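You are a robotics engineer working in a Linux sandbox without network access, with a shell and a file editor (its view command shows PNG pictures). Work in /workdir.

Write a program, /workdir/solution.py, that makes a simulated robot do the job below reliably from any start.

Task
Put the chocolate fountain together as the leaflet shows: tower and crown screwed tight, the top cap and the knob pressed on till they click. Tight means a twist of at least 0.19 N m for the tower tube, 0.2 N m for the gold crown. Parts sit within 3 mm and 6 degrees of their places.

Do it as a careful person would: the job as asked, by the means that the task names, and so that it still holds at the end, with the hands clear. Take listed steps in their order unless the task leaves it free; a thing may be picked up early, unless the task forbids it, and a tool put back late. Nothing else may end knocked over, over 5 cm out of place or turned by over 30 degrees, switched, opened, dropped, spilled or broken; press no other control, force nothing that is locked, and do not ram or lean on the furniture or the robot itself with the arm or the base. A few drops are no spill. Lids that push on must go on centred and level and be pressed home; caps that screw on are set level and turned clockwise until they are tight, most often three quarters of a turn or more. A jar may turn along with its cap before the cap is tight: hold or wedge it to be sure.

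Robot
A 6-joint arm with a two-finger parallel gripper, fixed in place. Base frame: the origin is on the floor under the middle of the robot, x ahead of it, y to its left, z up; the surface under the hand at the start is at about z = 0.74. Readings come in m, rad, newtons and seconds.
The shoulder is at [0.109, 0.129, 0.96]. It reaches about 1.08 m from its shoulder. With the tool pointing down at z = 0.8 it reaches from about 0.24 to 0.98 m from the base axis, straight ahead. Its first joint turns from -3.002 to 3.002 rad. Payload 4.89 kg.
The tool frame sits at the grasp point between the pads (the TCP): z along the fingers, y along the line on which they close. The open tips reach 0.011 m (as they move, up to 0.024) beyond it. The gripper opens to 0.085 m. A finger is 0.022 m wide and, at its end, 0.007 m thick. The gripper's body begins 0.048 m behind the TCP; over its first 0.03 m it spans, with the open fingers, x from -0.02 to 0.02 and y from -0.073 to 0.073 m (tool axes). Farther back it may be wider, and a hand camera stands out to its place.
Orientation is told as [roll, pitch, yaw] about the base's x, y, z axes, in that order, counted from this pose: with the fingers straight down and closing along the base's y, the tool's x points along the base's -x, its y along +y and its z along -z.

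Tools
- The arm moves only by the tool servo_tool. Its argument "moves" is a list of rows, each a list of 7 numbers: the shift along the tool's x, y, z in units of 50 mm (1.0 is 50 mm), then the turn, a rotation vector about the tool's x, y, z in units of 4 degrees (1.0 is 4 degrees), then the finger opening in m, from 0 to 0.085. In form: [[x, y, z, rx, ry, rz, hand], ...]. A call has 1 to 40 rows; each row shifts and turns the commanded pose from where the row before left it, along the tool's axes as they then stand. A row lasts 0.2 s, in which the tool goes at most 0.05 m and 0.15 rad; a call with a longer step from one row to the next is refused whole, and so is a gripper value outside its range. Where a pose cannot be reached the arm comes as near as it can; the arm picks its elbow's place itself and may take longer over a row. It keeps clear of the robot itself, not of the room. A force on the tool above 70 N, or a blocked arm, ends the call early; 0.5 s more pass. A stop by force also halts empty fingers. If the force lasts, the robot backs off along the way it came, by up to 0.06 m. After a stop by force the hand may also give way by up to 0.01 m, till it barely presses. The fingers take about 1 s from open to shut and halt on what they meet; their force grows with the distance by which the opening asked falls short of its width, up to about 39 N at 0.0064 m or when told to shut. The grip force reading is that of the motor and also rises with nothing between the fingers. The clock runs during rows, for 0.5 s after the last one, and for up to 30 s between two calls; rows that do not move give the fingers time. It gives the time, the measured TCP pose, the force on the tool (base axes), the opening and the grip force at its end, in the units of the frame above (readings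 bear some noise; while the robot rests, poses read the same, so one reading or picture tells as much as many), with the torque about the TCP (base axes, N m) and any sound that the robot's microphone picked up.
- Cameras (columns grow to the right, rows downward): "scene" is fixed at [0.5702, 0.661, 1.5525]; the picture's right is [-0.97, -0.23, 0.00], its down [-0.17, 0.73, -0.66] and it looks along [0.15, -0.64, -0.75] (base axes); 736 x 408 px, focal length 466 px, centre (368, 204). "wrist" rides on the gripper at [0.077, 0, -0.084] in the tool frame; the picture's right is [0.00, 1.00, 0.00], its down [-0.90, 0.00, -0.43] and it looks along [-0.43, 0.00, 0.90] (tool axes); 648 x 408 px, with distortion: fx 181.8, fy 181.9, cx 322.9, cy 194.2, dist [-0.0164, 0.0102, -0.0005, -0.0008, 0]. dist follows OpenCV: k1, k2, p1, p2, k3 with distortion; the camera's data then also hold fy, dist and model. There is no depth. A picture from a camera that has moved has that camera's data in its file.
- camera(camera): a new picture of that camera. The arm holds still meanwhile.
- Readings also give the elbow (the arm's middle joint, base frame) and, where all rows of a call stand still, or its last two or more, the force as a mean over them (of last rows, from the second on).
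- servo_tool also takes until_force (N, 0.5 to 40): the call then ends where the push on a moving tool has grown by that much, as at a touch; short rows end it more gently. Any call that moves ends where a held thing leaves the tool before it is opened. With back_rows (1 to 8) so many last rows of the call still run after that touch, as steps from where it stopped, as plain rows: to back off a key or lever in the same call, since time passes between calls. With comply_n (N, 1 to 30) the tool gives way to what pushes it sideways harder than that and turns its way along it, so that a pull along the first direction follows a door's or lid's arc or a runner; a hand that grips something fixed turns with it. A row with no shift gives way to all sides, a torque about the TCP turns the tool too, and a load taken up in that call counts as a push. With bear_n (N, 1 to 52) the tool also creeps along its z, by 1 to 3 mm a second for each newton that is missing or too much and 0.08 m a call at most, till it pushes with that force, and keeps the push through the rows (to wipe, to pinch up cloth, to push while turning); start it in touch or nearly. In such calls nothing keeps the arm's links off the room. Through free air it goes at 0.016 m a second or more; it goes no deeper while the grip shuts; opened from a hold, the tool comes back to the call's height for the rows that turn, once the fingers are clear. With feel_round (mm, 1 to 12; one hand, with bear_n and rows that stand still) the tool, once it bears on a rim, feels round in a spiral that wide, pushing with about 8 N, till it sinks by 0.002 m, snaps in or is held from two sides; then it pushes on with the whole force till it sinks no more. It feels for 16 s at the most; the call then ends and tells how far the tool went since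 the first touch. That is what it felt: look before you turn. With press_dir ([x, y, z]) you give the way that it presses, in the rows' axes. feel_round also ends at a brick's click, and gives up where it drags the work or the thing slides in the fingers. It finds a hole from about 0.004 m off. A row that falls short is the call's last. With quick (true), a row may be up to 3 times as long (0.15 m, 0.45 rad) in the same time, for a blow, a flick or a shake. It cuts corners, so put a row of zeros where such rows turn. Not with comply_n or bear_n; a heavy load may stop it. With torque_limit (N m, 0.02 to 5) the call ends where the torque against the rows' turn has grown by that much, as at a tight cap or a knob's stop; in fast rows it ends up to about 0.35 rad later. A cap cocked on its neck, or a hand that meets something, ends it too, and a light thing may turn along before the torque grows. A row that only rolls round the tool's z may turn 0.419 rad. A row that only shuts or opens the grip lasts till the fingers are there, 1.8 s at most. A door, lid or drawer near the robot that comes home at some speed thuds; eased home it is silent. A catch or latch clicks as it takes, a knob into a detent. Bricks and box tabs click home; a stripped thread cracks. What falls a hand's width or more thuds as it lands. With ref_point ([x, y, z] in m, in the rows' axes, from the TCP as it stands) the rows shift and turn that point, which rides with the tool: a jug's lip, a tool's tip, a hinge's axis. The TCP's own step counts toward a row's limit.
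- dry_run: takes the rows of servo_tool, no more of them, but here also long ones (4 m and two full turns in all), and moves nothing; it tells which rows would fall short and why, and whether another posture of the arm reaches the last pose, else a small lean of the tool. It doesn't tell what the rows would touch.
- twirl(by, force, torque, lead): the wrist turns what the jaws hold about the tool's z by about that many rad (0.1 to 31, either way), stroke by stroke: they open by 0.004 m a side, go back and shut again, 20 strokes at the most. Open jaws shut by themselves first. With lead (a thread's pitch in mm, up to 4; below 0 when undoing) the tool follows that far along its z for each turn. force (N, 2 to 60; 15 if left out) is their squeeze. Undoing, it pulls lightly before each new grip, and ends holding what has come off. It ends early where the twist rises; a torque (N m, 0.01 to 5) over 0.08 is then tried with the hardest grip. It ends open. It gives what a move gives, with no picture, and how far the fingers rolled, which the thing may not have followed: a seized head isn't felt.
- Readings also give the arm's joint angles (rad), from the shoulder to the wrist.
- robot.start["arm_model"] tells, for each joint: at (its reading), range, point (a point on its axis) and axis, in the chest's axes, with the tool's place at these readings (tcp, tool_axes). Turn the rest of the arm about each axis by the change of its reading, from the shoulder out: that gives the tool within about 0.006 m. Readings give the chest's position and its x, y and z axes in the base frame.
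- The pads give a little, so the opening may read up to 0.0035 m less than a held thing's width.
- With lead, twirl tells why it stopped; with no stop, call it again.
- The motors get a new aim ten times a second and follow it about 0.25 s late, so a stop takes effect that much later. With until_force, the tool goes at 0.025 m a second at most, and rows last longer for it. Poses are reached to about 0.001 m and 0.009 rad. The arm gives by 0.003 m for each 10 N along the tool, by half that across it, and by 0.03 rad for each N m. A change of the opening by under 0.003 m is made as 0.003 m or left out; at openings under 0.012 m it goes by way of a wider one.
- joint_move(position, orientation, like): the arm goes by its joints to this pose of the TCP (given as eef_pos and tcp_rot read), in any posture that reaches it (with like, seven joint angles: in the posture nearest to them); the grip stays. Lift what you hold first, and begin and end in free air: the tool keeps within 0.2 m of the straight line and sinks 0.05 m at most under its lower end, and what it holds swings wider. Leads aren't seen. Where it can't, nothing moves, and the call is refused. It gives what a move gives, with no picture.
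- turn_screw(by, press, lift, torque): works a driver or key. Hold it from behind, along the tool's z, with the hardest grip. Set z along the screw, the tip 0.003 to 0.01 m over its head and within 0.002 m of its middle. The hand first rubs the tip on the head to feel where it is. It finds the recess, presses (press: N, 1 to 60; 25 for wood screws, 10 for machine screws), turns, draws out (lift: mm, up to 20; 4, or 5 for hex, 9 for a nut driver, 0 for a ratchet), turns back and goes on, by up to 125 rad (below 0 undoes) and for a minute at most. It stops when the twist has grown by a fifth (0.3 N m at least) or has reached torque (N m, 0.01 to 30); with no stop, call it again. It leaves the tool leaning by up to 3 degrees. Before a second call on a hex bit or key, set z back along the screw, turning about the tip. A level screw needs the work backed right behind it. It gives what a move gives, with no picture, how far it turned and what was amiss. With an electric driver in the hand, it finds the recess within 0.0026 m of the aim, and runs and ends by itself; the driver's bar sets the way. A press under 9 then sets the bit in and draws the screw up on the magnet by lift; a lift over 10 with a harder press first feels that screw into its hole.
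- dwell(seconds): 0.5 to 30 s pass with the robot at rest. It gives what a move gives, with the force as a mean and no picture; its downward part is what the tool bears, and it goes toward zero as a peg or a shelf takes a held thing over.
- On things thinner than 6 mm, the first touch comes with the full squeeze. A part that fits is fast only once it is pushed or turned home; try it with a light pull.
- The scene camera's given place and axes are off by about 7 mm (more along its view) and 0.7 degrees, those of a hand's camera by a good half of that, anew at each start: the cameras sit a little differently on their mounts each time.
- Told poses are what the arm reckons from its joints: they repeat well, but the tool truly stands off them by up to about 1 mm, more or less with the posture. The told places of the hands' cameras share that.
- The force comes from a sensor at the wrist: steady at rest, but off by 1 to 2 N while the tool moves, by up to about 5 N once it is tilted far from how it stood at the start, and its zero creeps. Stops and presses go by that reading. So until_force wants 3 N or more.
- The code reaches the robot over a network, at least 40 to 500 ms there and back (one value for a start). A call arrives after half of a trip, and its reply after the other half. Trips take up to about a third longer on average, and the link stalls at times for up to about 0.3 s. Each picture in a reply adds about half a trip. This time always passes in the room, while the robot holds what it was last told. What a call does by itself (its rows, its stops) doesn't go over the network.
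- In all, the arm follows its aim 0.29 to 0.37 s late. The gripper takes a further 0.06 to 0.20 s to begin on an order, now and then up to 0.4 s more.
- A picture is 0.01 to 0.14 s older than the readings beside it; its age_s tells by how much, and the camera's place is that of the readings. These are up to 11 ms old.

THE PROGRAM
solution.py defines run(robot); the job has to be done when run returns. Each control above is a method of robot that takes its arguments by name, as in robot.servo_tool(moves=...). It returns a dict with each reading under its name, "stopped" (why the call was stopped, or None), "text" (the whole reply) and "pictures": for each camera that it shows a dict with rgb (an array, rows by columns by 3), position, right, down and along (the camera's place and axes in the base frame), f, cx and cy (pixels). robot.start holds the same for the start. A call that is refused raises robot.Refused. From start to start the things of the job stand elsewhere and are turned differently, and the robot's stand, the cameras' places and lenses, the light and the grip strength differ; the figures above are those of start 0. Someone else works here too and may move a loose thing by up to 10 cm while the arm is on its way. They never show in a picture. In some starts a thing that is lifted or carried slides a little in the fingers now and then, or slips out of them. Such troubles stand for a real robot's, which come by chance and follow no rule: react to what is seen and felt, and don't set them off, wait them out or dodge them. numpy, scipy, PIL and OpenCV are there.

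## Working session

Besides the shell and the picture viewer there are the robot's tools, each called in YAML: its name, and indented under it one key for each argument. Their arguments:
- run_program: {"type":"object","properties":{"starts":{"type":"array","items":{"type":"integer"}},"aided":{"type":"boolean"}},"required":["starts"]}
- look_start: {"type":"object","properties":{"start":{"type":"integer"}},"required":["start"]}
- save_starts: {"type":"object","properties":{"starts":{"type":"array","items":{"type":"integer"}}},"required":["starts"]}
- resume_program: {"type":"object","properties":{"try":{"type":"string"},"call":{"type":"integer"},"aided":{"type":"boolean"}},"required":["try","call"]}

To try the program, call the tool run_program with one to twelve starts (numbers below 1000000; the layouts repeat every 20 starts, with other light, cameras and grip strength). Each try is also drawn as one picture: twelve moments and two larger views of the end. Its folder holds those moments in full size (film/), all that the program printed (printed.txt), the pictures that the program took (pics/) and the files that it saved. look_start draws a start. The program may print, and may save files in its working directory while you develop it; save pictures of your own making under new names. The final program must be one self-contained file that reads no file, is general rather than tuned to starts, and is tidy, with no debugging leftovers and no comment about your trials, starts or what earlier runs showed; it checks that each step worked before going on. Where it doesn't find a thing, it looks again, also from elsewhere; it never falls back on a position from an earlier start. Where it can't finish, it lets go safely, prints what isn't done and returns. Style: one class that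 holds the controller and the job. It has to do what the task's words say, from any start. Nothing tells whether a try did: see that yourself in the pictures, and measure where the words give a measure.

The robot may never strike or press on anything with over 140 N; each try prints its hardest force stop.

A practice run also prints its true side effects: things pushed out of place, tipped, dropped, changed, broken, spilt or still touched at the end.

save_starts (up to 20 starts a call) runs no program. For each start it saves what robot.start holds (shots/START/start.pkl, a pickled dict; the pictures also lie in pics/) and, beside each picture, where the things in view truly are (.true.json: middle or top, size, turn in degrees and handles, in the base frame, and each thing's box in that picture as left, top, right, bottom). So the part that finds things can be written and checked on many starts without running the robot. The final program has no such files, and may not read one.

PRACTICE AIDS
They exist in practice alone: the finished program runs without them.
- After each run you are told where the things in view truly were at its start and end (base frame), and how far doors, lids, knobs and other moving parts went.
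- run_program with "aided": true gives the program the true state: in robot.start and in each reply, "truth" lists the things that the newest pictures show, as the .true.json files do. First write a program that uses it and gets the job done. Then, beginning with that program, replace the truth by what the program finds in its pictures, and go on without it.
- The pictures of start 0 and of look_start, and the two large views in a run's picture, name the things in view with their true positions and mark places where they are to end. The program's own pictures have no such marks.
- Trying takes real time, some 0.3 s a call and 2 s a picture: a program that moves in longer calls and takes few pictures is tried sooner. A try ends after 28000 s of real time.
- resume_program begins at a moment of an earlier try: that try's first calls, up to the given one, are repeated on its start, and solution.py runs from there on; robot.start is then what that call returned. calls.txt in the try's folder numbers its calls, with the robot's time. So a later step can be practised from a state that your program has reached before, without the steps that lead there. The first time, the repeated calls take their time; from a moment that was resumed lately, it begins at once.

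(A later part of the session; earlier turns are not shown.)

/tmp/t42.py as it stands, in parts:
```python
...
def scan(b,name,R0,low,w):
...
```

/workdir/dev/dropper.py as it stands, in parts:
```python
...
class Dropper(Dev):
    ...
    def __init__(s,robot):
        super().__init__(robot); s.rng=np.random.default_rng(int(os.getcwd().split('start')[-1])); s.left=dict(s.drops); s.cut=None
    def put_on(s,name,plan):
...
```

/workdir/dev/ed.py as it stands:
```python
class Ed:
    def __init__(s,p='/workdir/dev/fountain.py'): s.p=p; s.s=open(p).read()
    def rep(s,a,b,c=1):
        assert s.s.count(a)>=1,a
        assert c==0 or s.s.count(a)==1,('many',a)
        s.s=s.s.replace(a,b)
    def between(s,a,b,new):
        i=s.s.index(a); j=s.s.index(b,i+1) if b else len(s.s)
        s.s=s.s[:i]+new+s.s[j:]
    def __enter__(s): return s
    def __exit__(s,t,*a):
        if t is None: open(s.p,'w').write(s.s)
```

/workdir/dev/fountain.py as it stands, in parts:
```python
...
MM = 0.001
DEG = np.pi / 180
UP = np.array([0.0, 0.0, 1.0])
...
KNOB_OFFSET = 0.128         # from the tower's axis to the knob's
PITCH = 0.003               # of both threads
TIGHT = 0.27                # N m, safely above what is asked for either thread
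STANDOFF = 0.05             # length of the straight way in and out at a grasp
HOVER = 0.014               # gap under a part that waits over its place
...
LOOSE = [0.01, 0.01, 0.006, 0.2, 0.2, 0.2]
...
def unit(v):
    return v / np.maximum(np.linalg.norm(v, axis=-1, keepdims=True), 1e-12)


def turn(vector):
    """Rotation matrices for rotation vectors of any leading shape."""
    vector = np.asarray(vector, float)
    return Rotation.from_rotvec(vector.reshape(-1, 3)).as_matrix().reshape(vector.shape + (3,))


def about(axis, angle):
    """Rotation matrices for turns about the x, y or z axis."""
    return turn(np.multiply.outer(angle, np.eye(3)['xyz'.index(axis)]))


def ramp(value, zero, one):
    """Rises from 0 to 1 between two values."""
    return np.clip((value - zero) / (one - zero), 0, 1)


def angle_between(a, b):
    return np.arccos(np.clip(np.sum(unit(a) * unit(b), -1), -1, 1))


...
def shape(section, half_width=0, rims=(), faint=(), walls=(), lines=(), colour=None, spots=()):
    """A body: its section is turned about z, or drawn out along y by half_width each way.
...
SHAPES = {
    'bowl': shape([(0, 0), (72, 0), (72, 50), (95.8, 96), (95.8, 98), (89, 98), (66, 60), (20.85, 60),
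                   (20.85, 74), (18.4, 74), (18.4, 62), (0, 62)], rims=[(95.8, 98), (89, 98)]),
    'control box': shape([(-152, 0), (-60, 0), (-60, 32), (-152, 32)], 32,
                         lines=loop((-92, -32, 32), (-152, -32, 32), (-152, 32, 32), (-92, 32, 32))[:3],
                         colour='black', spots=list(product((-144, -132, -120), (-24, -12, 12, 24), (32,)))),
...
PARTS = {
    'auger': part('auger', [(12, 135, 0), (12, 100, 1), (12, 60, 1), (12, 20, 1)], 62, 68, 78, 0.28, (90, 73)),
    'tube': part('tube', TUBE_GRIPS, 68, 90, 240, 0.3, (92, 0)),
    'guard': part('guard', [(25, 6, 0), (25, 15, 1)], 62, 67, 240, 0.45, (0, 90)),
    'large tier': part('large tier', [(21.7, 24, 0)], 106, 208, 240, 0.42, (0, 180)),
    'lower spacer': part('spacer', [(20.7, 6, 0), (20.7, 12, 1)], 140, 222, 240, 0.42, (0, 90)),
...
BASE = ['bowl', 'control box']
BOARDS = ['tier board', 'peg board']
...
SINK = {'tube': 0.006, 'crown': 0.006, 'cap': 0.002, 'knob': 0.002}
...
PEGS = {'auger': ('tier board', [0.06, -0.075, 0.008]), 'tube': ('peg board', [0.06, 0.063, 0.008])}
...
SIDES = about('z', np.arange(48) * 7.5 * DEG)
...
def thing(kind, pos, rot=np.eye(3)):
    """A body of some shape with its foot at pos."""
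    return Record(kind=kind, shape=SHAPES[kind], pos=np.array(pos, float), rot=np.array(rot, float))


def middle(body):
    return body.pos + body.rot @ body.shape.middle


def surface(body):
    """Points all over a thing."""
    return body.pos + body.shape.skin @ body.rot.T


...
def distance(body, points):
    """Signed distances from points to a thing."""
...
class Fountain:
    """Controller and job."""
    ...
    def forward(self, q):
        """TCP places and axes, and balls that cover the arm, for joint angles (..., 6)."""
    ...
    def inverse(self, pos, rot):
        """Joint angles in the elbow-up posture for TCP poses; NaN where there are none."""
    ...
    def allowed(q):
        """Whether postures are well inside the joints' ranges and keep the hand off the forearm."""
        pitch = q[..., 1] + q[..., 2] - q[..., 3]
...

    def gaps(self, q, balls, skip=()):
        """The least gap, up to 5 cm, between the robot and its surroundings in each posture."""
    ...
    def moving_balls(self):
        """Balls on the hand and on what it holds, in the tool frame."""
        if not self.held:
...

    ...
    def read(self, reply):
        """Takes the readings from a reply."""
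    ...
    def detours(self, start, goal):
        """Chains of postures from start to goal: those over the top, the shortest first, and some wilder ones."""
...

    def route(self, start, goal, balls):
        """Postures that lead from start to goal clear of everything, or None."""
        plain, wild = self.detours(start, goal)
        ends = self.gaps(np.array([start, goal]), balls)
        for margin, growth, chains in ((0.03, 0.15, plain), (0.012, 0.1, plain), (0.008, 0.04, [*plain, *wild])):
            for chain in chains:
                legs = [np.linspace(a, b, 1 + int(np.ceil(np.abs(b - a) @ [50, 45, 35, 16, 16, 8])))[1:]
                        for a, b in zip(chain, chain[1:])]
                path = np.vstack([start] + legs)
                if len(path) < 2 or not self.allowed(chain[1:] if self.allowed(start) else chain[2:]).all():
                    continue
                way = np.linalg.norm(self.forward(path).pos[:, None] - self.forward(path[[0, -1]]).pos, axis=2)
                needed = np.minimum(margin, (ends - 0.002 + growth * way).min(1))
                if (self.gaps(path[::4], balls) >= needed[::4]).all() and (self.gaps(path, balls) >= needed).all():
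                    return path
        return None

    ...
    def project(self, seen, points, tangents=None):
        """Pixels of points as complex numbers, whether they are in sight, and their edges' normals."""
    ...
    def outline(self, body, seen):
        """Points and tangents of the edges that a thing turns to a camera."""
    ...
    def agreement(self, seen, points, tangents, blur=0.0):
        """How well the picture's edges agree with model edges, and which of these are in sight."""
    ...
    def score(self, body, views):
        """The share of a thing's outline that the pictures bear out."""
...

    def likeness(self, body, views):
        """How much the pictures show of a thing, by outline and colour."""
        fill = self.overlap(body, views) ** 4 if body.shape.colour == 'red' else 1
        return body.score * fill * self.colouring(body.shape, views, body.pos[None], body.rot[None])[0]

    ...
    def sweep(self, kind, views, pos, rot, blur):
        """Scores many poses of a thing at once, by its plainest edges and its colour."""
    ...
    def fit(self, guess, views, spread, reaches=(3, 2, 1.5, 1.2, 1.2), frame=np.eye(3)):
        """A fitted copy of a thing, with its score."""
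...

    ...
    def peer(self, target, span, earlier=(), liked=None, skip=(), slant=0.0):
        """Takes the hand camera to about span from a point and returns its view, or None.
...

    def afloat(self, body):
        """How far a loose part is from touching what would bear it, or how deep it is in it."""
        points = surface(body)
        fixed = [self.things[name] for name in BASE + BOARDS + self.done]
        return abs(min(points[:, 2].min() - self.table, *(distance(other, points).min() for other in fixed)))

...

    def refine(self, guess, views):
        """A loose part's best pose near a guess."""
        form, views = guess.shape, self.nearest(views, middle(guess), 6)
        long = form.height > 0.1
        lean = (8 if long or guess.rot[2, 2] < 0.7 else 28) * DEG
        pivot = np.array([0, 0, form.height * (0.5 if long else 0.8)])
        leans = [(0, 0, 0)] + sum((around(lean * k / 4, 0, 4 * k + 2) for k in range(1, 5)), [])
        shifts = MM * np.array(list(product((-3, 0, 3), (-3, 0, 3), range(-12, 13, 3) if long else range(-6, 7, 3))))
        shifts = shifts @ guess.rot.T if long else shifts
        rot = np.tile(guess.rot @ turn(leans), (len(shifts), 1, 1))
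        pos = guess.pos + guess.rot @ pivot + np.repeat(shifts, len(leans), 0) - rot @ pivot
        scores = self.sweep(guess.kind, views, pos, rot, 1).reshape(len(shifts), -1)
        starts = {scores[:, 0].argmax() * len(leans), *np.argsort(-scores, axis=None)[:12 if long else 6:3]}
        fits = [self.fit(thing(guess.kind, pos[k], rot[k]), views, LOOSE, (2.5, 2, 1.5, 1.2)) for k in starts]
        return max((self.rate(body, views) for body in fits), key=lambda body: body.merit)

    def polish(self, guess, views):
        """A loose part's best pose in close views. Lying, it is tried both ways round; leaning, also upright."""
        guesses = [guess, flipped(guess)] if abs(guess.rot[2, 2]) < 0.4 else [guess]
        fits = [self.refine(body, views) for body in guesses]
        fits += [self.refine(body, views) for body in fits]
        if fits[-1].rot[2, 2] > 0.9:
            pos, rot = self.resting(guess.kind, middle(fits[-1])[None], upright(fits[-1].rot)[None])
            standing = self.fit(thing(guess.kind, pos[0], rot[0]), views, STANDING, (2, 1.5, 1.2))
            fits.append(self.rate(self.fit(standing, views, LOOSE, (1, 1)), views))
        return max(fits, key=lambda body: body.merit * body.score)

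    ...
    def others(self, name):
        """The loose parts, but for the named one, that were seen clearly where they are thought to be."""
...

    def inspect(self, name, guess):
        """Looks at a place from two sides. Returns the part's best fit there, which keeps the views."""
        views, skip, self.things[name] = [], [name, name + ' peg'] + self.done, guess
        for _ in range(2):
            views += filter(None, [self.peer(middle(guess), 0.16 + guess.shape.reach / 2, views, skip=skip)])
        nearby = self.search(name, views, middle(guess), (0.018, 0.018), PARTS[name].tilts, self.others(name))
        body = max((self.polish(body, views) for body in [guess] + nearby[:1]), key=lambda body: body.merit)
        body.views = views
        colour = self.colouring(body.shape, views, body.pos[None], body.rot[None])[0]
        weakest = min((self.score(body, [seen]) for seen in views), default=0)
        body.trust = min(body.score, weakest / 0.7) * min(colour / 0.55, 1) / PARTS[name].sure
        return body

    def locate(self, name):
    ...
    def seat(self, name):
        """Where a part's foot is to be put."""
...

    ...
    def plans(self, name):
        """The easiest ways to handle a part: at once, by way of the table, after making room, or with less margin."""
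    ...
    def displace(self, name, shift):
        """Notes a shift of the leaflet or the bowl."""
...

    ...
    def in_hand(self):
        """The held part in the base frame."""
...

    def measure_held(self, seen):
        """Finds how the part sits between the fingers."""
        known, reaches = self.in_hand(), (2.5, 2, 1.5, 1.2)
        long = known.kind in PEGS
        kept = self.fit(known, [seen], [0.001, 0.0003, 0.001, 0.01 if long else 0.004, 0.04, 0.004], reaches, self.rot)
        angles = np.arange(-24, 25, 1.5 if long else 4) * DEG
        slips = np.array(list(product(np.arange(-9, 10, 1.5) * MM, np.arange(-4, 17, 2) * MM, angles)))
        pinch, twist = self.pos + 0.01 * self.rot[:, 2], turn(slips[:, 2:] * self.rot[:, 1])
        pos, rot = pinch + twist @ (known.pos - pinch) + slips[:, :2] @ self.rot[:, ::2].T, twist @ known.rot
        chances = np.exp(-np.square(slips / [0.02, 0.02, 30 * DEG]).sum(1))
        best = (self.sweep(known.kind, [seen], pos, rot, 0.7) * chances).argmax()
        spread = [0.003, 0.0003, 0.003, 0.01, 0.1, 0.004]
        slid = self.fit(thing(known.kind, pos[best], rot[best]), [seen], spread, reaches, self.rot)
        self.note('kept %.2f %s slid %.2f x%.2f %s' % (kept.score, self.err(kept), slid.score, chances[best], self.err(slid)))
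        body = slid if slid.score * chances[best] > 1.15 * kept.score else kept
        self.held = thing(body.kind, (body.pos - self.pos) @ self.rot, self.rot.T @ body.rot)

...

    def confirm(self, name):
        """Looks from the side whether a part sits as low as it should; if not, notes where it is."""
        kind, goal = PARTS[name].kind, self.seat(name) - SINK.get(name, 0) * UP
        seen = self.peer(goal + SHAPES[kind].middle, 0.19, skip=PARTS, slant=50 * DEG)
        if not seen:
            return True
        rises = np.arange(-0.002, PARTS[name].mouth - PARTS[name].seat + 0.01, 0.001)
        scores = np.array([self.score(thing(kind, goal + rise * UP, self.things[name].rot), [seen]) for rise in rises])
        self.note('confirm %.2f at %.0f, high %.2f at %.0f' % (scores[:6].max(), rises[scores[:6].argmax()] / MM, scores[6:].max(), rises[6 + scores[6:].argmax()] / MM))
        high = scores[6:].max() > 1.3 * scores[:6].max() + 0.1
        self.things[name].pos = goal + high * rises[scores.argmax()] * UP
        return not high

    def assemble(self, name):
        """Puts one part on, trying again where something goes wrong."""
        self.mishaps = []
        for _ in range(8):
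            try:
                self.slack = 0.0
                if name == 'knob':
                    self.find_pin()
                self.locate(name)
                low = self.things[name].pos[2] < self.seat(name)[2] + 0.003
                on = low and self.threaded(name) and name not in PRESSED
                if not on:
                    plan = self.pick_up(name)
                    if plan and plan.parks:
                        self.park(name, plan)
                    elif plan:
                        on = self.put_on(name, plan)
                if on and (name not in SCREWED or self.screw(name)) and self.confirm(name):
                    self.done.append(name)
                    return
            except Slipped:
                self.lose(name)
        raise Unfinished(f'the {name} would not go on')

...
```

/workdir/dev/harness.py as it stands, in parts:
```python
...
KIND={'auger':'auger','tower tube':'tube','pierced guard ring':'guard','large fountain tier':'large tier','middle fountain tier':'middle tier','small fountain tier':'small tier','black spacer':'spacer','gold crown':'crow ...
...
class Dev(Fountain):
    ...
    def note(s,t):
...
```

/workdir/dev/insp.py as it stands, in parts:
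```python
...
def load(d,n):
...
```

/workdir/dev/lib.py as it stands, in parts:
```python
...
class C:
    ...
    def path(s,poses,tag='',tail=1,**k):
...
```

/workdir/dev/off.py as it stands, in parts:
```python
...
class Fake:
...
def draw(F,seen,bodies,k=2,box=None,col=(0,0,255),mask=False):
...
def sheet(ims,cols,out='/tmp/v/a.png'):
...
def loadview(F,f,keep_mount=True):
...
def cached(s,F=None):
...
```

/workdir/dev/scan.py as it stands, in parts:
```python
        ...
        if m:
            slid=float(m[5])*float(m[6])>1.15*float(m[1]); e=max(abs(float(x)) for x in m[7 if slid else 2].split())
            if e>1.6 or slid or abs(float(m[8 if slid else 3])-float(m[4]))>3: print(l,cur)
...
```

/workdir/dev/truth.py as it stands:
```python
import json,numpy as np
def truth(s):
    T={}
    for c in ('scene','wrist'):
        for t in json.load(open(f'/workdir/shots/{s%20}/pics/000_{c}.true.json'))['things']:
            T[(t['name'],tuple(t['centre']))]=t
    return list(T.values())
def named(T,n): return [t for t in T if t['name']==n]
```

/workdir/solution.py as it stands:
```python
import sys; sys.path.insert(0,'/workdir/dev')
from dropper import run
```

View /workdir/runs/040_start107/film.png

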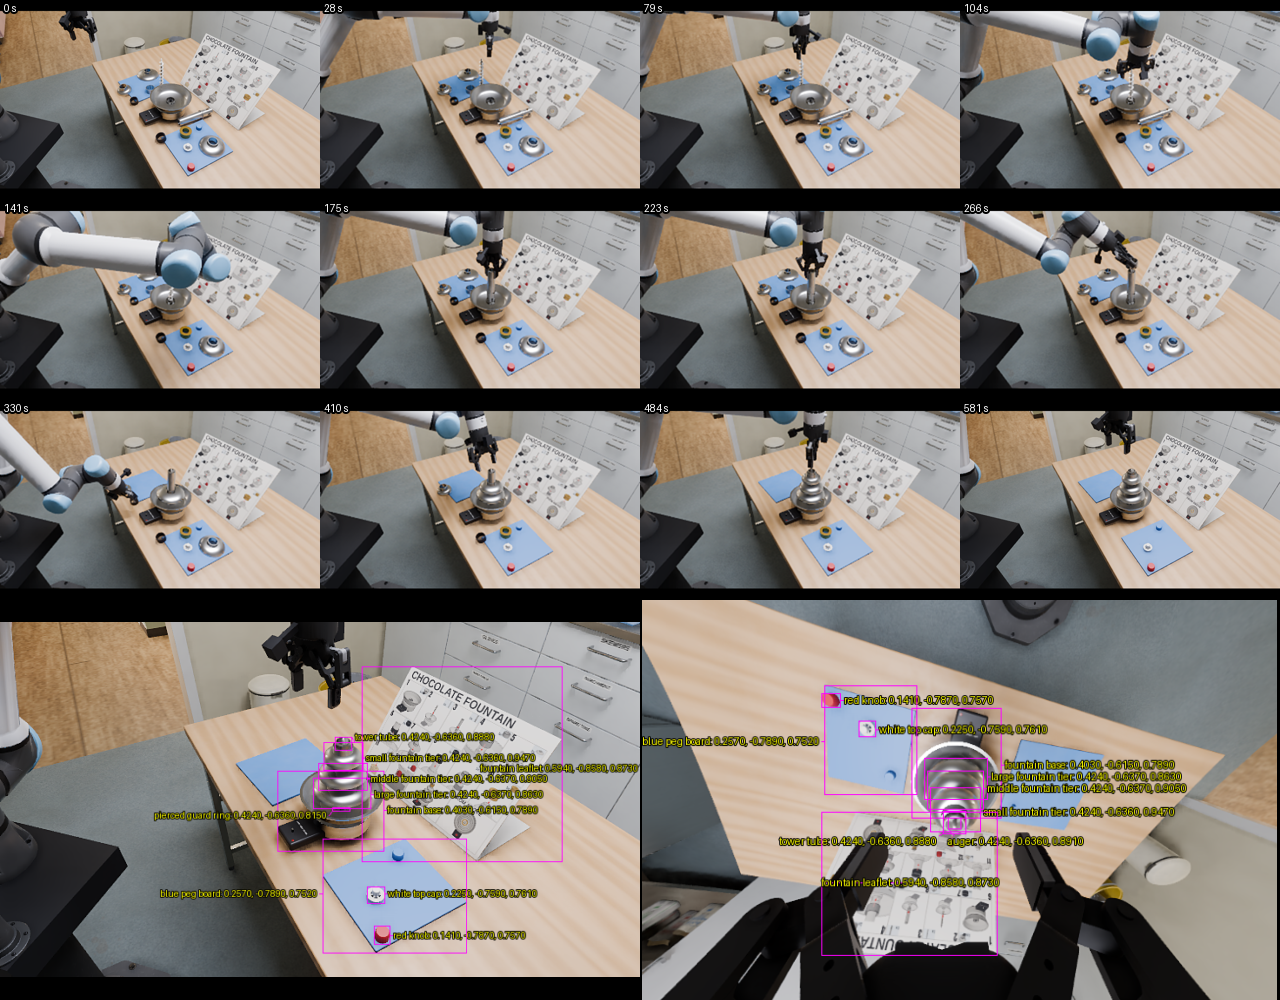

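```bash
cd /workdir && for r in 040_start105 040_start107; do grep -A6 "SLIPPED crown" runs/$r/log.txt | cut -c1-200; grep -B3 "SLIPPED crown" runs/$r/log.txt | cut -c1-200; done; ls runs/040_start107/film | head -20
```

```text
 558 SLIPPED crown at [ -28. -105.  227.]
 561 > carry crown p[0.401, -0.6917, 0.9863] F[0.4, 0.3, 0.1] w0.0851 ['mean force: [0.39, 0.48, -0.08]', 'heard: thud, thud']
 566 CROWN v68 inspect S0.37 trust 0.79 err [ 337.8 -523.1  693. ] tilt 71.8/81
 641 CROWN v87 inspect S0.20 trust 0.11 err [-170.3 -622.   679.1] tilt 82.0/81
 652 standoff -0.01 of 0.37
 652 NOT PICKED lean -90 w 0.0713 fall 0 c7.2 slack 0
 662 CROWN v90 inspect S0.35 trust 0.19 err [ 337.9 -522.   692.4] tilt 73.9/81
 544 standoff 0.75 of 0.81
 556 picked lean 0 w 0.0500 fall 0 c0.1 slack 0
 558 > carry crown p[0.4009, -0.6918, 0.9862] F[0.7, 0.3, -0.1] w0.004 ['heard: thud', 'stopped in row 7: the held thing left the tool; the commanded pose is now the measured one']
 558 SLIPPED crown at [ -28. -105.  227.]
 506 SLIPPED crown at [-28. -55. 265.]
 510 > carry crown p[0.366, -0.6561, 1.0251] F[-0.1, 0.4, 0.1] w0.0848 ['mean force: [-0.11, 0.31, -0.03]', 'heard: thud']
 514 CROWN v58 inspect S0.41 trust 0.24 err [-152.9 1432.   737. ] tilt 89.6/81
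 494 standoff 0.74 of 0.82
 504 picked lean 7 w 0.0512 fall 0 c0.2 slack 0
 506 > carry crown p[0.3661, -0.6562, 1.025] F[-0.1, 0.4, 0.1] w0.0144 ['stopped in row 9: the held thing left the tool; the commanded pose is now the measured one']
 506 SLIPPED crown at [-28. -55. 265.]
00_0s.png
01_28s.png
02_79s.png
03_104s.png
04_141s.png
05_175s.png
06_223s.png
07_266s.png
08_330s.png
09_410s.png
10_484s.png
11_581s.png
```

```bash
cd /workdir && cp dev/fountain.py dev/fountain_v3.py && PYTHONPATH=dev python3 - <<'E'
from ed import Ed
with Ed() as e:
    e.rep("PITCH = 0.003               # of both threads\n","PITCH = 0.003               # of both threads\nLEAD = 0.021                # of the auger's flight\n")
    e.rep("TUBE_GRIPS, 68, 90, 240","TUBE_GRIPS, 68, 110, 240")
    # evenness
    e.rep('''    def likeness(self, body, views):''','''    def evenness(self, body, views):
        """The score of a thing's edges in the direction that is borne out least; stripes get none."""
        least = []
        for seen in views:
            points, tangents = self.outline(body, seen)
            agreed, visible = self.agreement(seen, points, tangents)
            normals = self.project(seen, points, tangents)[2]
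            weights = (normals[:, None] * np.exp(-1j * np.arange(8) * np.pi / 8)).real ** 4 * visible[:, None]
            least.append((agreed @ weights / (weights.sum(0) + 1)).min())
        return np.mean(least or [0])

    def likeness(self, body, views):''')
    e.between('    def afloat(self, body):','    def refine(','''    def afloat(self, body, loose=()):
        """How far a part is from touching the fixed or the given loose things, or how deep it is in them."""
        points = surface(body)
        bearers = [self.things[name] for name in BASE + BOARDS + self.done] + list(loose)
        return abs(min(points[:, 2].min() - self.table, *(distance(other, points).min() for other in bearers)))

    def rate(self, body, views):
        """Gives a fitted part its merit: its likeness, less if it floats, is tipped over or matches only stripes."""
        tipped = body.shape.height < 0.1 and body.rot[2, 2] < 0.7
        floats, striped = ramp(self.afloat(body), 0.0015, 0.006), ramp(self.evenness(body, views), 0.05, -0.1)
        body.merit = self.likeness(body, views) * (1 - 0.25 * floats) * (1 - 0.15 * tipped) * (1 - 0.6 * striped)
        return body

''')
    e.rep('''        fits += [self.refine(body, views) for body in fits]
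        if fits[-1].rot[2, 2] > 0.9:''','''        fits += [self.refine(body, views) for body in fits]
        if guess.kind == 'auger' and guess.rot[2, 2] < 0.9:
            fits += [self.wind(body, views) for body in fits]
        if fits[-1].rot[2, 2] > 0.9:''')
    e.rep('''    def polish(self, guess, views):''','''    def wind(self, auger, views):
        """The auger's best pose among those that its flight alone can't tell apart."""
        wound = [thing('auger', auger.pos + way * auger.rot[:, 2], auger.rot @ about('z', 2 * np.pi * way / LEAD))
                 for way in np.arange(-30, 31, 1.5) * MM]
        best = max(wound, key=lambda body: self.score(body, views))
        return self.rate(self.fit(best, views, LOOSE, (1.5, 1.2)), views)

    def polish(self, guess, views):''')
    e.rep('''        body.trust = min(body.score, weakest / 0.7) * min(colour / 0.55, 1) / PARTS[name].sure
''','''        body.trust = min(body.score, weakest / 0.7) * min(colour / 0.55, 1) / PARTS[name].sure
        body.trust *= ramp(self.evenness(body, views), 0, 0.2) * ramp(self.afloat(body, self.others(name)), 0.02, 0.007)
''')
    e.between('''        slips = np.array(list(product(np.arange(-9, 10, 1.5) * MM''','''        best = (self.sweep(known.kind''','''        slides = np.arange(-8, 41, 2) if long else np.arange(-4, 17, 2)
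        slips = np.array(list(product(np.arange(-9, 10, 1.5) * MM, slides * MM, angles)))
        ways = [np.cross(known.rot[:, 2], self.rot[:, 1]), -known.rot[:, 2]] if long else self.rot[:, ::2].T
        pinch, twist = self.pos + 0.01 * self.rot[:, 2], turn(slips[:, 2:] * self.rot[:, 1])
        pos, rot = pinch + twist @ (known.pos - pinch) + slips[:, :2] @ ways, twist @ known.rot
        chances = np.exp(-np.square(slips / [0.02, 0.06 if long else 0.02, 30 * DEG]).sum(1))
''')
    e.between('    def confirm(self, name):','    def assemble(','''    def confirm(self, name):
        """Looks from the side whether a part is on, and as low as it should be; notes where it seems to be."""
        kind, goal, views = PARTS[name].kind, self.seat(name) - SINK.get(name, 0) * UP, []
        rises = np.arange(-0.002, PARTS[name].mouth - PARTS[name].seat + 0.01, 0.001)
        spins = SIDES[::4] if name == 'auger' else SIDES[:1]
        for _ in range(2):
            seen = self.peer(goal + SHAPES[kind].middle, 0.19, views, skip=PARTS, slant=50 * DEG)
            if not seen:
                break
            views.append(seen)
            scores = np.array([max(self.score(thing(kind, goal + rise * UP, spin), [seen]) for spin in spins)
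                               for rise in rises])
            low, higher = scores[:6].max(), scores[6:].max()
            self.note('confirm %.2f at %.0f, high %.2f at %.0f' % (low, rises[scores[:6].argmax()] / MM, higher, rises[6 + scores[6:].argmax()] / MM))
            high = higher > (1.1 * low if name == 'auger' else 1.3 * low + 0.1)
            self.things[name].pos = goal + high * rises[scores.argmax()] * UP
            if low > 0.18 and not high:
                return True
        return not views

''')
    e.rep('''    def route(self, start, goal, balls):
        """Postures that lead from start to goal clear of everything, or None."""
        plain, wild = self.detours(start, goal)
        ends = self.gaps(np.array([start, goal]), balls)
        for margin, growth, chains in ((0.03, 0.15, plain), (0.012, 0.1, plain), (0.008, 0.04, [*plain, *wild])):
''','''    def carries(self, start, goal):
        """Chains of postures that take a held part onto the tower: low over the table, and up beside the bowl."""
        if not self.held:
            return []
        poses, axis, chains = self.forward(np.linspace(start, goal, 4)), self.things['bowl'].pos, []
        offsets = poses.rot @ middle(self.held)
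        first, *_, last = poses.pos + offsets - axis
        beside = SHAPES['bowl'].radius + self.held.shape.radius + 0.02
        if np.hypot(*last[:2]) < 0.02 and np.hypot(*first[:2]) > beside:
            for rise, out, swing in product((0.01, 0.04, 0.08), (0, 0.03), (0, 0.5, -0.5)):
                spot = axis + about('z', swing) @ unit(first * [1, 1, 0]) * (beside + out)
                places = spot + np.outer([first[2] + rise, last[2] + 0.025], UP)
                chains.append(np.vstack([start, self.inverse(places - offsets[1:3], poses.rot[1:3]), goal]))
        return [chain for chain in chains if np.isfinite(chain).all()]

    def route(self, start, goal, balls):
        """Postures that lead from start to goal clear of everything, or None."""
        plain, wild = self.detours(start, goal)
        ends = self.gaps(np.array([start, goal]), balls)
        for margin, growth, chains in ((0.018, 0.1, self.carries(start, goal)), (0.03, 0.15, plain),
                                       (0.012, 0.1, plain), (0.008, 0.04, [*plain, *wild])):
''')
E
python3 -c "import sys; sys.path.insert(0,'dev'); import fountain"; cat dev/mix.py | head -60
```

```text
# offline planning on robot geometry of layout i with parts of layout j
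import sys; sys.path.insert(0,'/workdir/dev')
from off import *
def mixed(i,j):
    F=cached(i); G=cached(j); a=F.things['control box']; b=G.things['control box']; R=a.rot@b.rot.T
    for k,t in G.things.items():
        if k not in BASE: F.things[k]=thing(t.kind,a.pos+R@(t.pos-b.pos),R@t.rot)
    F.homes={n:F.things[n].pos.copy() for n in EDGES}
    return F
def plan_all(F,verbose=False):
    out=[]
    def tow(n,g): s=g-F.things[n].pos; out.append('TOW %s %s'%(n,s.round(2))); F.displace(n,s); return True
    F.tow=tow
    for n,sp in PARTS.items():
        far=np.linalg.norm(middle(F.things[n])[:2]-ARM_FOOT); t=time.time()
        try:
            P=F.plans(n); p=P[0]
            if verbose or p.parks or F.slack or p.fall>0.03 or p.cost>6 or len(P)<5:
                out.append('%s(%.2f) %d/%.0f/%.0f c%.1f n%d'%(n,far,round(p.hold.lean/DEG),(p.opening-p.hold.width)*1e3,p.fall*1e3,p.cost,len(P))+(' PARK' if p.parks else '')+(' SLACK%g'%F.slack if F.slack else ''))
        except Unfinished: out.append('%s(%.2f) NONE'%(n,far))
        if time.time()-t>15: out.append('[%.0fs]'%(time.time()-t))
        F.slack=0; F.things[n]=thing(sp.kind,F.seat(n)-SINK.get(n,0)*UP); F.done.append(n)
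    for n,h in reversed(F.homes.items()):
        s=h-F.things[n].pos
        if np.linalg.norm(s)>0.02: out.append('back %s %s'%(n,bool(F.slides(n,s) and F.pinch(n,s)))); F.displace(n,s)
    return ' | '.join(out)
if __name__=='__main__':
    for w in sys.argv[1:]:
        i,j=map(int,w.split(',')); t=time.time(); print(w,plan_all(mixed(i,j),len(sys.argv)==2),'(%.0f)'%(time.time()-t),flush=True)
```

```bash
cd /workdir && cat > /tmp/t56.py <<'E'
import sys; sys.path.insert(0,'/workdir/dev')
from insp import *
import harness
for d in sorted(glob.glob('/workdir/runs/04[03]*')):
  out=[]
  for f in sorted(glob.glob(d+'/v*.pkl')):
    D=pickle.load(open(f,'rb'))
    if not D['held'] or D['held'][0] not in PEGS: continue
    F=Fountain(Fake(int(d.split('start')[1]))); v=loadview(F,f,False); F.held=thing(*D['held']); F.note=lambda t:None; F.err=lambda b:''
    t=[t for t in v.truth if KIND.get(t['name'])==F.held.kind]
    if not t: continue
    e0=middle(F.in_hand())-t[0]['centre']; F.measure_held(v); e1=middle(F.in_hand())-t[0]['centre']
    out.append('%s %.1f/%.1f>%.1f/%.1f'%(F.held.kind[0],np.hypot(*e0[:2])*1e3,e0[2]*1e3,np.hypot(*e1[:2])*1e3,e1[2]*1e3))
  print(d[-8:],'  '.join(out[:6]))
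E
time python3 /tmp/t56.py
```

```text
start100 a 1.0/-1.9>1.0/-1.7  t 1.1/-0.8>1.2/0.0
start101 a 0.2/0.5>0.5/0.2  t 0.2/0.1>0.2/1.1
start102 a 1.1/0.0>1.0/-0.1  t 1.1/0.1>1.2/0.2
start103 a 1.7/-0.2>1.2/-0.5  t 0.4/-0.5>0.5/-0.1
start104 a 0.6/0.2>0.4/0.2  t 1.5/-0.3>1.2/-0.0
start105 a 0.5/-0.2>0.1/-0.4  t 0.6/-0.9>0.6/-0.4
start106 a 2.5/-0.3>1.3/-0.8  t 1.2/0.0>1.5/-0.5
start107 a 0.4/-0.6>0.2/-0.5  t 4.3/-0.2>0.6/-1.2
start108 a 0.4/0.6>0.7/0.4  t 0.2/0.7>0.9/0.0
start109 a 0.2/1.5>0.5/1.2  t 0.3/0.1>0.9/-0.0
start110 a 0.3/0.4>0.7/0.6  t 1.0/-0.8>0.7/-0.6
start112 
start120 a 2.0/-24.9>2.2/-24.9  t 0.3/1.3>0.3/1.3
start121 a 0.4/-9.0>0.3/-7.9  t 1.4/25.3>6.0/0.7  t 1.1/22.8>5.5/1.3  t 19.2/-12.0>16.8/-23.5  t 22.5/-14.6>25.0/-32.5  t 5.6/-2.7>2.5/-1.3
start122 a 1.3/-5.3>0.7/-5.2  t 1.1/0.9>0.6/0.7
start123 a 1.1/-10.9>1.1/-10.8  t 0.8/1.1>0.7/1.1
start124 a 0.5/-1.0>1.5/-1.0  t 1.8/-0.2>0.9/0.7
start125 a 0.7/0.1>1.3/-0.9  t 1.2/-0.5>1.1/0.1
start126 a 0.7/-0.1>1.2/-0.1  a 1.5/-0.4>0.7/-0.9
start127 a 0.5/-9.9>0.7/-8.7  t 5.1/0.0>4.9/0.6
real	0m4.823s
user	0m4.899s
sys	0m0.195s
```

```bash
cd /workdir && cat > /tmp/t57.py <<'E'
import sys; sys.path.insert(0,'/workdir/dev')
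from off import *
def one(i):
    F=cached(i); out=[]
    def tow(n,g): F.displace(n,g-F.things[n].pos); return True
    F.tow=tow
    for n,sp in PARTS.items():
        try:
            p=F.plans(n)[0]
            if not p.parks and n!='knob':
                b=F.things.pop(n); turned=b.rot@SIDES[p.side]; q=F.inverse(b.pos+turned@p.hold.pos+p.lift,turned@p.hold.rot)
                F.held=thing(b.kind,-p.hold.pos@p.hold.rot,(SIDES[p.side]@p.hold.rot).T); F.width=p.hold.width
                res=[]
                for use in (1,0):
                    if not use: F.carries=lambda *a:[]
                    t=time.time(); path=F.route(q,p.above,F.moving_balls()); t=time.time()-t
                    if path is None: res.append('none'); continue
                    P=F.forward(path); c=P.pos+P.rot@middle(F.held)-F.things['bowl'].pos; ds=np.linalg.norm(np.diff(c,axis=0),axis=1)
                    res.append('%d/%d/%d'%(ds[np.hypot(*c[1:,:2].T)<0.096+b.shape.radius].sum()*1e3,ds.sum()*1e3,c[:,2].max()*1e3))
                del F.carries; F.held=None
                out.append(n[:3]+' '+('= '+res[0] if res[0]==res[1] else '<'.join(res)))
        except Unfinished: out.append(n+' NONE')
        F.slack=0; F.things[n]=thing(sp.kind,F.seat(n)-SINK.get(n,0)*UP); F.done.append(n)
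    print(i,' | '.join(out),flush=True)
for i in map(int,sys.argv[1:]): one(i)
E
(python3 /tmp/t57.py 0 1 2 3 4 > /tmp/a.txt &  python3 /tmp/t57.py 5 6 7 8 9 > /tmp/b.txt; wait); cat /tmp/a.txt /tmp/b.txt
```

```text
0 aug = 144/285/264 | tub = 193/452/379 | gua = 189/375/305 | lar 169/575/295<198/470/315 | low = 196/344/301 | mid 152/552/295<181/458/320 | upp = 216/386/317 | sma 142/565/295<227/474/324 | cro = 216/383/316 | cap 126/518/301<117/426/292
1 aug = 131/266/256 | tub 119/443/364<198/327/367 | gua = 176/366/304 | lar 167/646/295<192/483/315 | low = 185/340/299 | mid 156/494/295<196/421/317 | upp = 209/433/314 | sma 141/585/295<221/501/323 | cro = 210/339/309 | cap 117/500/301<118/397/295
2 aug = 142/296/264 | tub = 172/531/429 | gua = 198/375/308 | lar 167/620/295<196/467/307 | low = 194/326/296 | mid 155/477/295<201/403/316 | upp = 198/352/300 | sma 143/549/295<231/475/326 | cro = 170/381/306 | cap 119/446/301<146/361/295
3 aug = 131/271/256 | tub 121/384/364<224/333/379 | gua = 176/364/303 | lar 165/523/295<211/427/311 | low = 210/363/313 | mid 154/478/295<212/404/312 | upp = 196/353/304 | sma 142/516/295<211/450/321 | cro = 172/389/306 | cap 117/476/301<118/393/286
4 aug = 129/282/256 | tub = 189/471/402 | gua = 193/353/307 | lar 166/576/295<193/468/312 | low = 205/370/312 | mid 155/570/295<207/477/310 | upp = 201/365/307 | sma 141/586/295<226/474/325 | cro = 193/460/306 | cap 117/457/301<150/332/282
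5 aug = 153/274/264 | tub = 207/327/366 | gua = 176/390/307 | lar 167/630/295<193/467/314 | low = 209/339/297 | mid 152/524/295<185/446/325 | upp = 197/342/297 | sma 144/573/295<218/475/322 | cro = 197/359/306 | cap 120/586/301<178/480/316
6 aug = 130/263/257 | tub = 233/472/378 | gua = 180/376/306 | lar 169/517/295<216/425/314 | low = 204/365/309 | mid 154/540/295<185/445/317 | upp = 204/345/304 | sma 145/550/295<228/458/324 | cro = 179/380/306 | cap 126/477/301<146/390/313
7 aug = 127/278/257 | tub = 212/412/379 | gua = 194/360/304 | lar 163/543/295<207/443/313 | low = 215/360/310 | mid 154/485/295<209/413/315 | upp = 198/339/296 | sma 141/508/295<193/466/319 | cro = 227/380/315 | cap 121/460/301<131/363/287
8 aug = 146/289/265 | tub = 204/402/374 | gua = 182/375/300 | lar 169/559/295<197/451/309 | low = 182/360/303 | mid 156/563/295<185/467/320 | upp = 206/370/310 | sma 141/605/295<208/501/316 | cro = 172/382/306 | cap 117/470/301<150/385/313
9 aug = 157/318/249 | tub = 227/425/379 | gua = 172/389/299 | lar 168/588/295<198/481/313 | low = 190/466/302 | mid 155/491/295<223/417/321 | upp = 207/439/311 | sma 141/624/295<206/513/315 | cro = 212/336/307 | cap 117/499/301<156/407/311
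```

```bash
cd /workdir && cat > /tmp/t58.py <<'E'
import sys; sys.path.insert(0,'/workdir/dev')
from off import *
F=cached(0)
for n,sp in PARTS.items():
    p=F.plans(n)[0]
    if n in('guard','lower spacer','crown'):
        b=F.things.pop(n); turned=b.rot@SIDES[p.side]; q=F.inverse(b.pos+turned@p.hold.pos+p.lift,turned@p.hold.rot)
        F.held=thing(b.kind,-p.hold.pos@p.hold.rot,(SIDES[p.side]@p.hold.rot).T); F.width=p.hold.width
        C=F.carries(q,p.above); print(n,len(C),(middle(b)-F.things['bowl'].pos).round(3),F.gaps(np.array([q,p.above]),F.moving_balls()))
        for c in C[:3]:
            path=np.vstack([np.linspace(a,b,8) for a,b in zip(c,c[1:])]); print((F.gaps(path,F.moving_balls())*1e3).round().astype(int),F.allowed(c))
        F.held=None
    F.slack=0; F.things[n]=thing(sp.kind,F.seat(n)-SINK.get(n,0)*UP); F.done.append(n)
E
python3 /tmp/t58.py; python3 - <<'E'
import pickle,glob
for f in sorted(glob.glob('/workdir/runs/043_start121/v*.pkl')):
    D=pickle.load(open(f,'rb'))
    if D['held'] and D['held'][0]=='tube': print(f[-8:],D['time'],[ (t['centre'],t['tilt']) for t in D['truth'] if t['name']=='tower tube'])
E
```

```text
guard 18 [-0.025  0.189  0.021] [0.02886279 0.01927985]
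[29 23 18 12  7  4  5  4  4 14 31 50 50 50 50 50 50 50 50 50 35 23 16 19] [ True  True  True  True]
[29 22 16 11  9 10 11 10 10 12 27 50 50 50 50 50 50 50 50 50 38 25 17 19] [ True  True  True  True]
[29 19 12  4  1  1 -1 -1 -1 20 29 30 41 50 50 50 50 50 50 50 34 22 16 19] [ True  True  True  True]
lower spacer 18 [-0.1    0.174  0.019] [0.0475 0.0176]
[48 49 50 42 36 29 20 11 11 17 32 50 50 50 50 50 50 50 50 50 36 24 15 18] [ True  True  True  True]
[48 49 40 31 24 17 13  8  8 12 29 50 50 50 50 50 50 50 50 50 37 24 17 18] [ True  True  True  True]
[48 49 50 45 37 30 24 19 19 20 34 50 50 50 50 50 50 50 50 50 36 24 15 18] [ True  True  True  True]
crown 18 [-0.025 -0.166  0.02 ] [0.02568605 0.01799845]
[26 24 23 22 22 19 16 12 12 18 37 50 50 50 50 50 50 50 50 50 37 24 16 18] [ True  True  True  True]
[26 22 20 20 18 14 11  8  8 19 40 50 50 50 50 50 50 50 50 50 40 26 17 18] [ True  True  True  True]
[26 24 24 24 22 22 20 19 19 21 33 50 50 50 50 50 50 50 50 50 39 26 17 18] [ True  True  True  True]
v058.pkl 379.6 [([0.392, -0.662, 1.056], 0)]
v059.pkl 510.7 [([0.391, -0.662, 1.058], 1)]
v060.pkl 514.1 [([0.331, -0.71, 0.959], 24)]
v061.pkl 517.4 [([0.32, -0.63, 0.959], 28)]
v062.pkl 525.4 [([0.322, -0.67, 1.009], 3)]
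v098.pkl 736.4 [([0.383, -0.689, 1.081], 1)]
```

```bash
cd /workdir && cat > /tmp/t59.py <<'E'
import sys; sys.path.insert(0,'/workdir/dev')
from insp import *
d='/workdir/runs/043_start121'; f=d+'/v058.pkl'; D=pickle.load(open(f,'rb'))
F=Fountain(Fake(121)); v=loadview(F,f,False); F.held=thing(*D['held']); F.note=print; F.err=lambda b:(angle_between(b.rot[:,2],UP)/DEG).round(1)
b=F.in_hand(); T=thing('tube',b.pos-0.0245*UP,b.rot)
print([round(F.score(thing('tube',b.pos-z*MM*UP,b.rot),[v]),2) for z in range(0,40,2)])
print((F.sweep('tube',[v],b.pos-np.arange(0,40,2)[:,None]*MM*UP,np.tile(b.rot,(20,1,1)),0.7)).round(2))
F.measure_held(v)
sheet([draw(F,v,B,2,(200,100,450,400)) for B in ([],[T],[F.in_hand()])],3)
E
python3 /tmp/t59.py
```

```text
[np.float64(0.28), np.float64(0.26), np.float64(0.25), np.float64(0.3), np.float64(0.3), np.float64(0.3), np.float64(0.33), np.float64(0.3), np.float64(0.35), np.float64(0.38), np.float64(0.36), np.float64(0.48), np.float64(0.55), np.float64(0.61), np.float64(0.59), np.float64(0.44), np.float64(0.38), np.float64(0.37), np.float64(0.39), np.float64(0.37)]
[0.27 0.26 0.31 0.31 0.3  0.3  0.3  0.33 0.35 0.35 0.35 0.34 0.34 0.35
 0.36 0.36 0.35 0.35 0.33 0.33]
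kept 0.33 1.2 slid 0.56 x0.83 4.3
```

View /tmp/v/a.png

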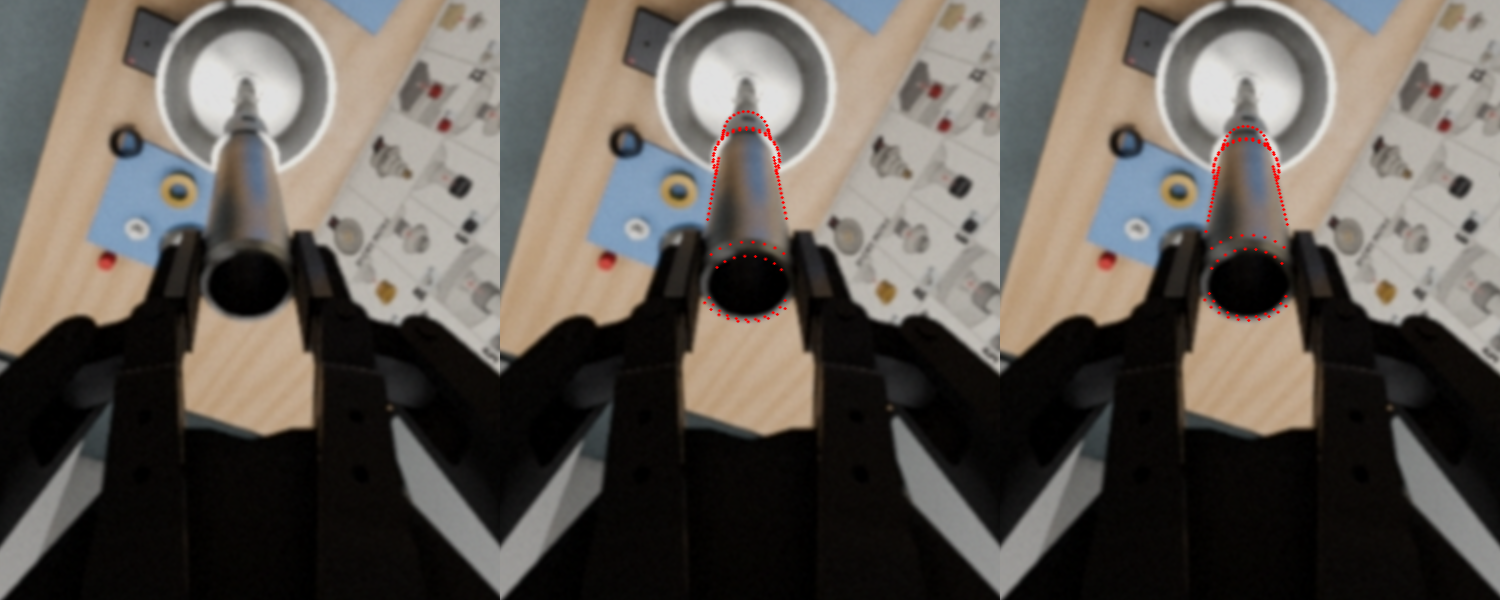

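```bash
cd /workdir && PYTHONPATH=dev python3 - <<'E'
from ed import Ed
with Ed() as e:
    e.between('''        best = (self.sweep(known.kind, [seen], pos, rot, 0.7) * chances).argmax()''','''        self.held = thing(body.kind, (body.pos - self.pos)''','''        straight = max(np.flatnonzero(~slips[:, ::2].any(1)),
                       key=lambda k: self.score(thing(known.kind, pos[k], rot[k]), [seen]) * chances[k])
        body, bar = kept, 1.15 * kept.score
        for k in (straight, (self.sweep(known.kind, [seen], pos, rot, 0.7) * chances).argmax()):
            spread = [0.003, 0.0003, 0.003, 0.01, 0.04 if k == straight else 0.1, 0.004]
            slid = self.fit(thing(known.kind, pos[k], rot[k]), [seen], spread, reaches, self.rot)
            if slid.score * chances[k] > bar:
                body, bar = slid, slid.score * chances[k]
        self.note('kept %.2f %s slid %.2f x%.2f %s' % (kept.score, self.err(kept), body.score, bar / body.score if body is not kept else 0, self.err(body)))
''')
    e.rep("        if not self.held:\n            return []\n        poses","        if not self.held or self.held.kind in PEGS:\n            return []\n        poses")
    e.rep("(0.018, 0.1, self.carries(start, goal))","(0.012, 0.1, self.carries(start, goal))")
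    e.rep("product((0.01, 0.04, 0.08), (0, 0.03), (0, 0.5, -0.5))","product((0.02, 0.05, 0.09), (0, 0.03), (0, 0.5, -0.5))")
E
cat > /tmp/t56b.py <<'E'
import sys; sys.path.insert(0,'/workdir/dev')
from insp import *
import fountain_v3, collections
R=collections.defaultdict(list)
for d in sorted(glob.glob('/workdir/runs/04[03]*')+glob.glob('/workdir/runs/03[13]*')):
  for f in sorted(glob.glob(d+'/v*.pkl')):
    D=pickle.load(open(f,'rb'))
    if not D['held']: continue
    F=Fountain(Fake(int(d.split('start')[1]))); v=loadview(F,f,False); F.note=lambda t:None; F.err=lambda b:''
    t=[t for t in v.truth or [] if KIND.get(t['name'])==D['held'][0]]
    if not t: continue
    E=[]
    for m in (fountain_v3.Fountain.measure_held,Fountain.measure_held):
        F.held=thing(*D['held']); m(F,v); e=min((middle(F.in_hand())-u['centre'] for u in t),key=np.linalg.norm); E+=[np.hypot(*e[:2])*1e3,abs(e[2])*1e3]
    R[F.held.kind].append(E)
    if abs(E[0]-E[2])>0.7 or abs(E[1]-E[3])>1.5: print(d[-12:],v.n,F.held.kind,np.round(E,1))
for k,v in R.items(): print(k,len(v),np.median(v,0).round(2),np.percentile(v,90,axis=0).round(1))
E
(python3 /tmp/t56b.py > /tmp/a.txt &  python3 /tmp/t57.py 0 5 6 7 8 9 > /tmp/b.txt; wait); cat /tmp/a.txt /tmp/b.txt
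```

```text
043_start121 58 tube [ 1.  24.5  1.6  1.2]
043_start121 59 tube [ 1.  22.5  0.8  0.6]
043_start121 60 tube [16.6 21.4 16.8 23.5]
043_start121 61 tube [21.7 16.  21.3 36.9]
043_start122 22 auger [1.8 4.1 0.7 5.2]
043_start123 103 spacer [0.9 4.5 1.  1.1]
043_start124 22 auger [0.5 1.  1.5 1. ]
auger 24 [0.68 0.56 0.68 0.56] [1.6 8.4 1.5 8.1]
tube 27 [0.91 0.72 0.88 0.64] [ 3.5 18.1  3.5  1.3]
guard 25 [0.62 0.64 0.62 0.64] [1.3 1.3 1.3 1.3]
large tier 19 [0.82 0.77 0.82 0.77] [1.2 1.2 1.2 1.2]
spacer 34 [0.53 0.42 0.53 0.42] [0.9 1.1 1.  1.1]
middle tier 16 [0.64 0.84 0.64 0.84] [1.1 1.5 1.1 1.5]
small tier 16 [0.77 0.47 0.77 0.47] [1. 1. 1. 1.]
crown 14 [0.84 0.49 0.84 0.49] [1.2 1.5 1.2 1.5]
cap 13 [0.69 0.3  0.69 0.3 ] [1.2 0.9 1.2 0.9]
knob 11 [0.65 0.51 0.65 0.51] [1.2 1.2 1.2 1.2]
0 aug = 144/285/264 | tub = 193/452/379 | gua 130/403/291<189/375/305 | lar 169/565/295<198/470/315 | low 119/447/289<196/344/301 | mid 152/543/295<181/458/320 | upp 120/432/289<216/386/317 | sma 144/520/295<227/474/324 | cro 133/379/291<216/383/316 | cap 126/509/301<117/426/292
5 aug = 153/274/264 | tub = 207/327/366 | gua 127/432/291<176/390/307 | lar 168/607/295<193/467/314 | low 118/411/289<209/339/297 | mid 152/515/295<185/446/325 | upp 121/437/289<197/342/297 | sma 142/529/295<218/475/322 | cro 130/377/291<197/359/306 | cap 120/577/301<178/480/316
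6 aug = 130/263/257 | tub = 233/472/378 | gua 123/427/291<180/376/306 | lar 169/508/295<216/425/314 | low 120/438/289<204/365/309 | mid 154/531/295<185/445/317 | upp 120/389/289<204/345/304 | sma 140/504/295<228/458/324 | cro 128/368/291<179/380/306 | cap 126/468/301<146/390/313
7 aug = 127/278/257 | tub = 212/412/379 | gua 125/397/291<194/360/304 | lar 171/533/295<207/443/313 | low 121/443/289<215/360/310 | mid 154/477/295<209/413/315 | upp 119/395/289<198/339/296 | sma 143/498/295<193/466/319 | cro 125/377/291<227/380/315 | cap 121/451/301<131/363/287
8 aug = 146/289/265 | tub = 204/402/374 | gua 123/410/291<182/375/300 | lar 169/549/295<197/451/309 | low 120/460/289<182/360/303 | mid 156/554/295<185/467/320 | upp 122/424/289<206/370/310 | sma 144/563/295<208/501/316 | cro 129/368/291<172/382/306 | cap 117/461/301<150/385/313
9 aug = 157/318/249 | tub = 227/425/379 | gua 126/440/291<172/389/299 | lar 166/579/295<198/481/313 | low 125/556/289<190/466/302 | mid 155/482/295<223/417/321 | upp 119/489/289<207/439/311 | sma 146/582/295<206/513/315 | cro 126/384/291<212/336/307 | cap 117/490/301<156/407/311
```

```bash
cd /workdir && python3 - <<'E'
import re
s=open('dev/dropper.py').read()
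s=s.replace("s.left=dict(s.drops); s.cut=None","s.left={n:int(s.rng.uniform()<(0.35 if n in PEGS or 'tier' in n else 0.6 if n in RINGS else 1)) for n in PARTS}; s.cut=None")
open('dev/dropper.py','w').write(s)
s=open('dev/scan.py').read()
s=s.replace("slid=float(m[5])*float(m[6])>1.15*float(m[1])","slid=float(m[6])>0")
open('dev/scan.py','w').write(s)
E
printf "import sys; sys.path.insert(0,'/workdir/dev')\nfrom dropper import run\n" > solution.py
```

```text
(no output)
```

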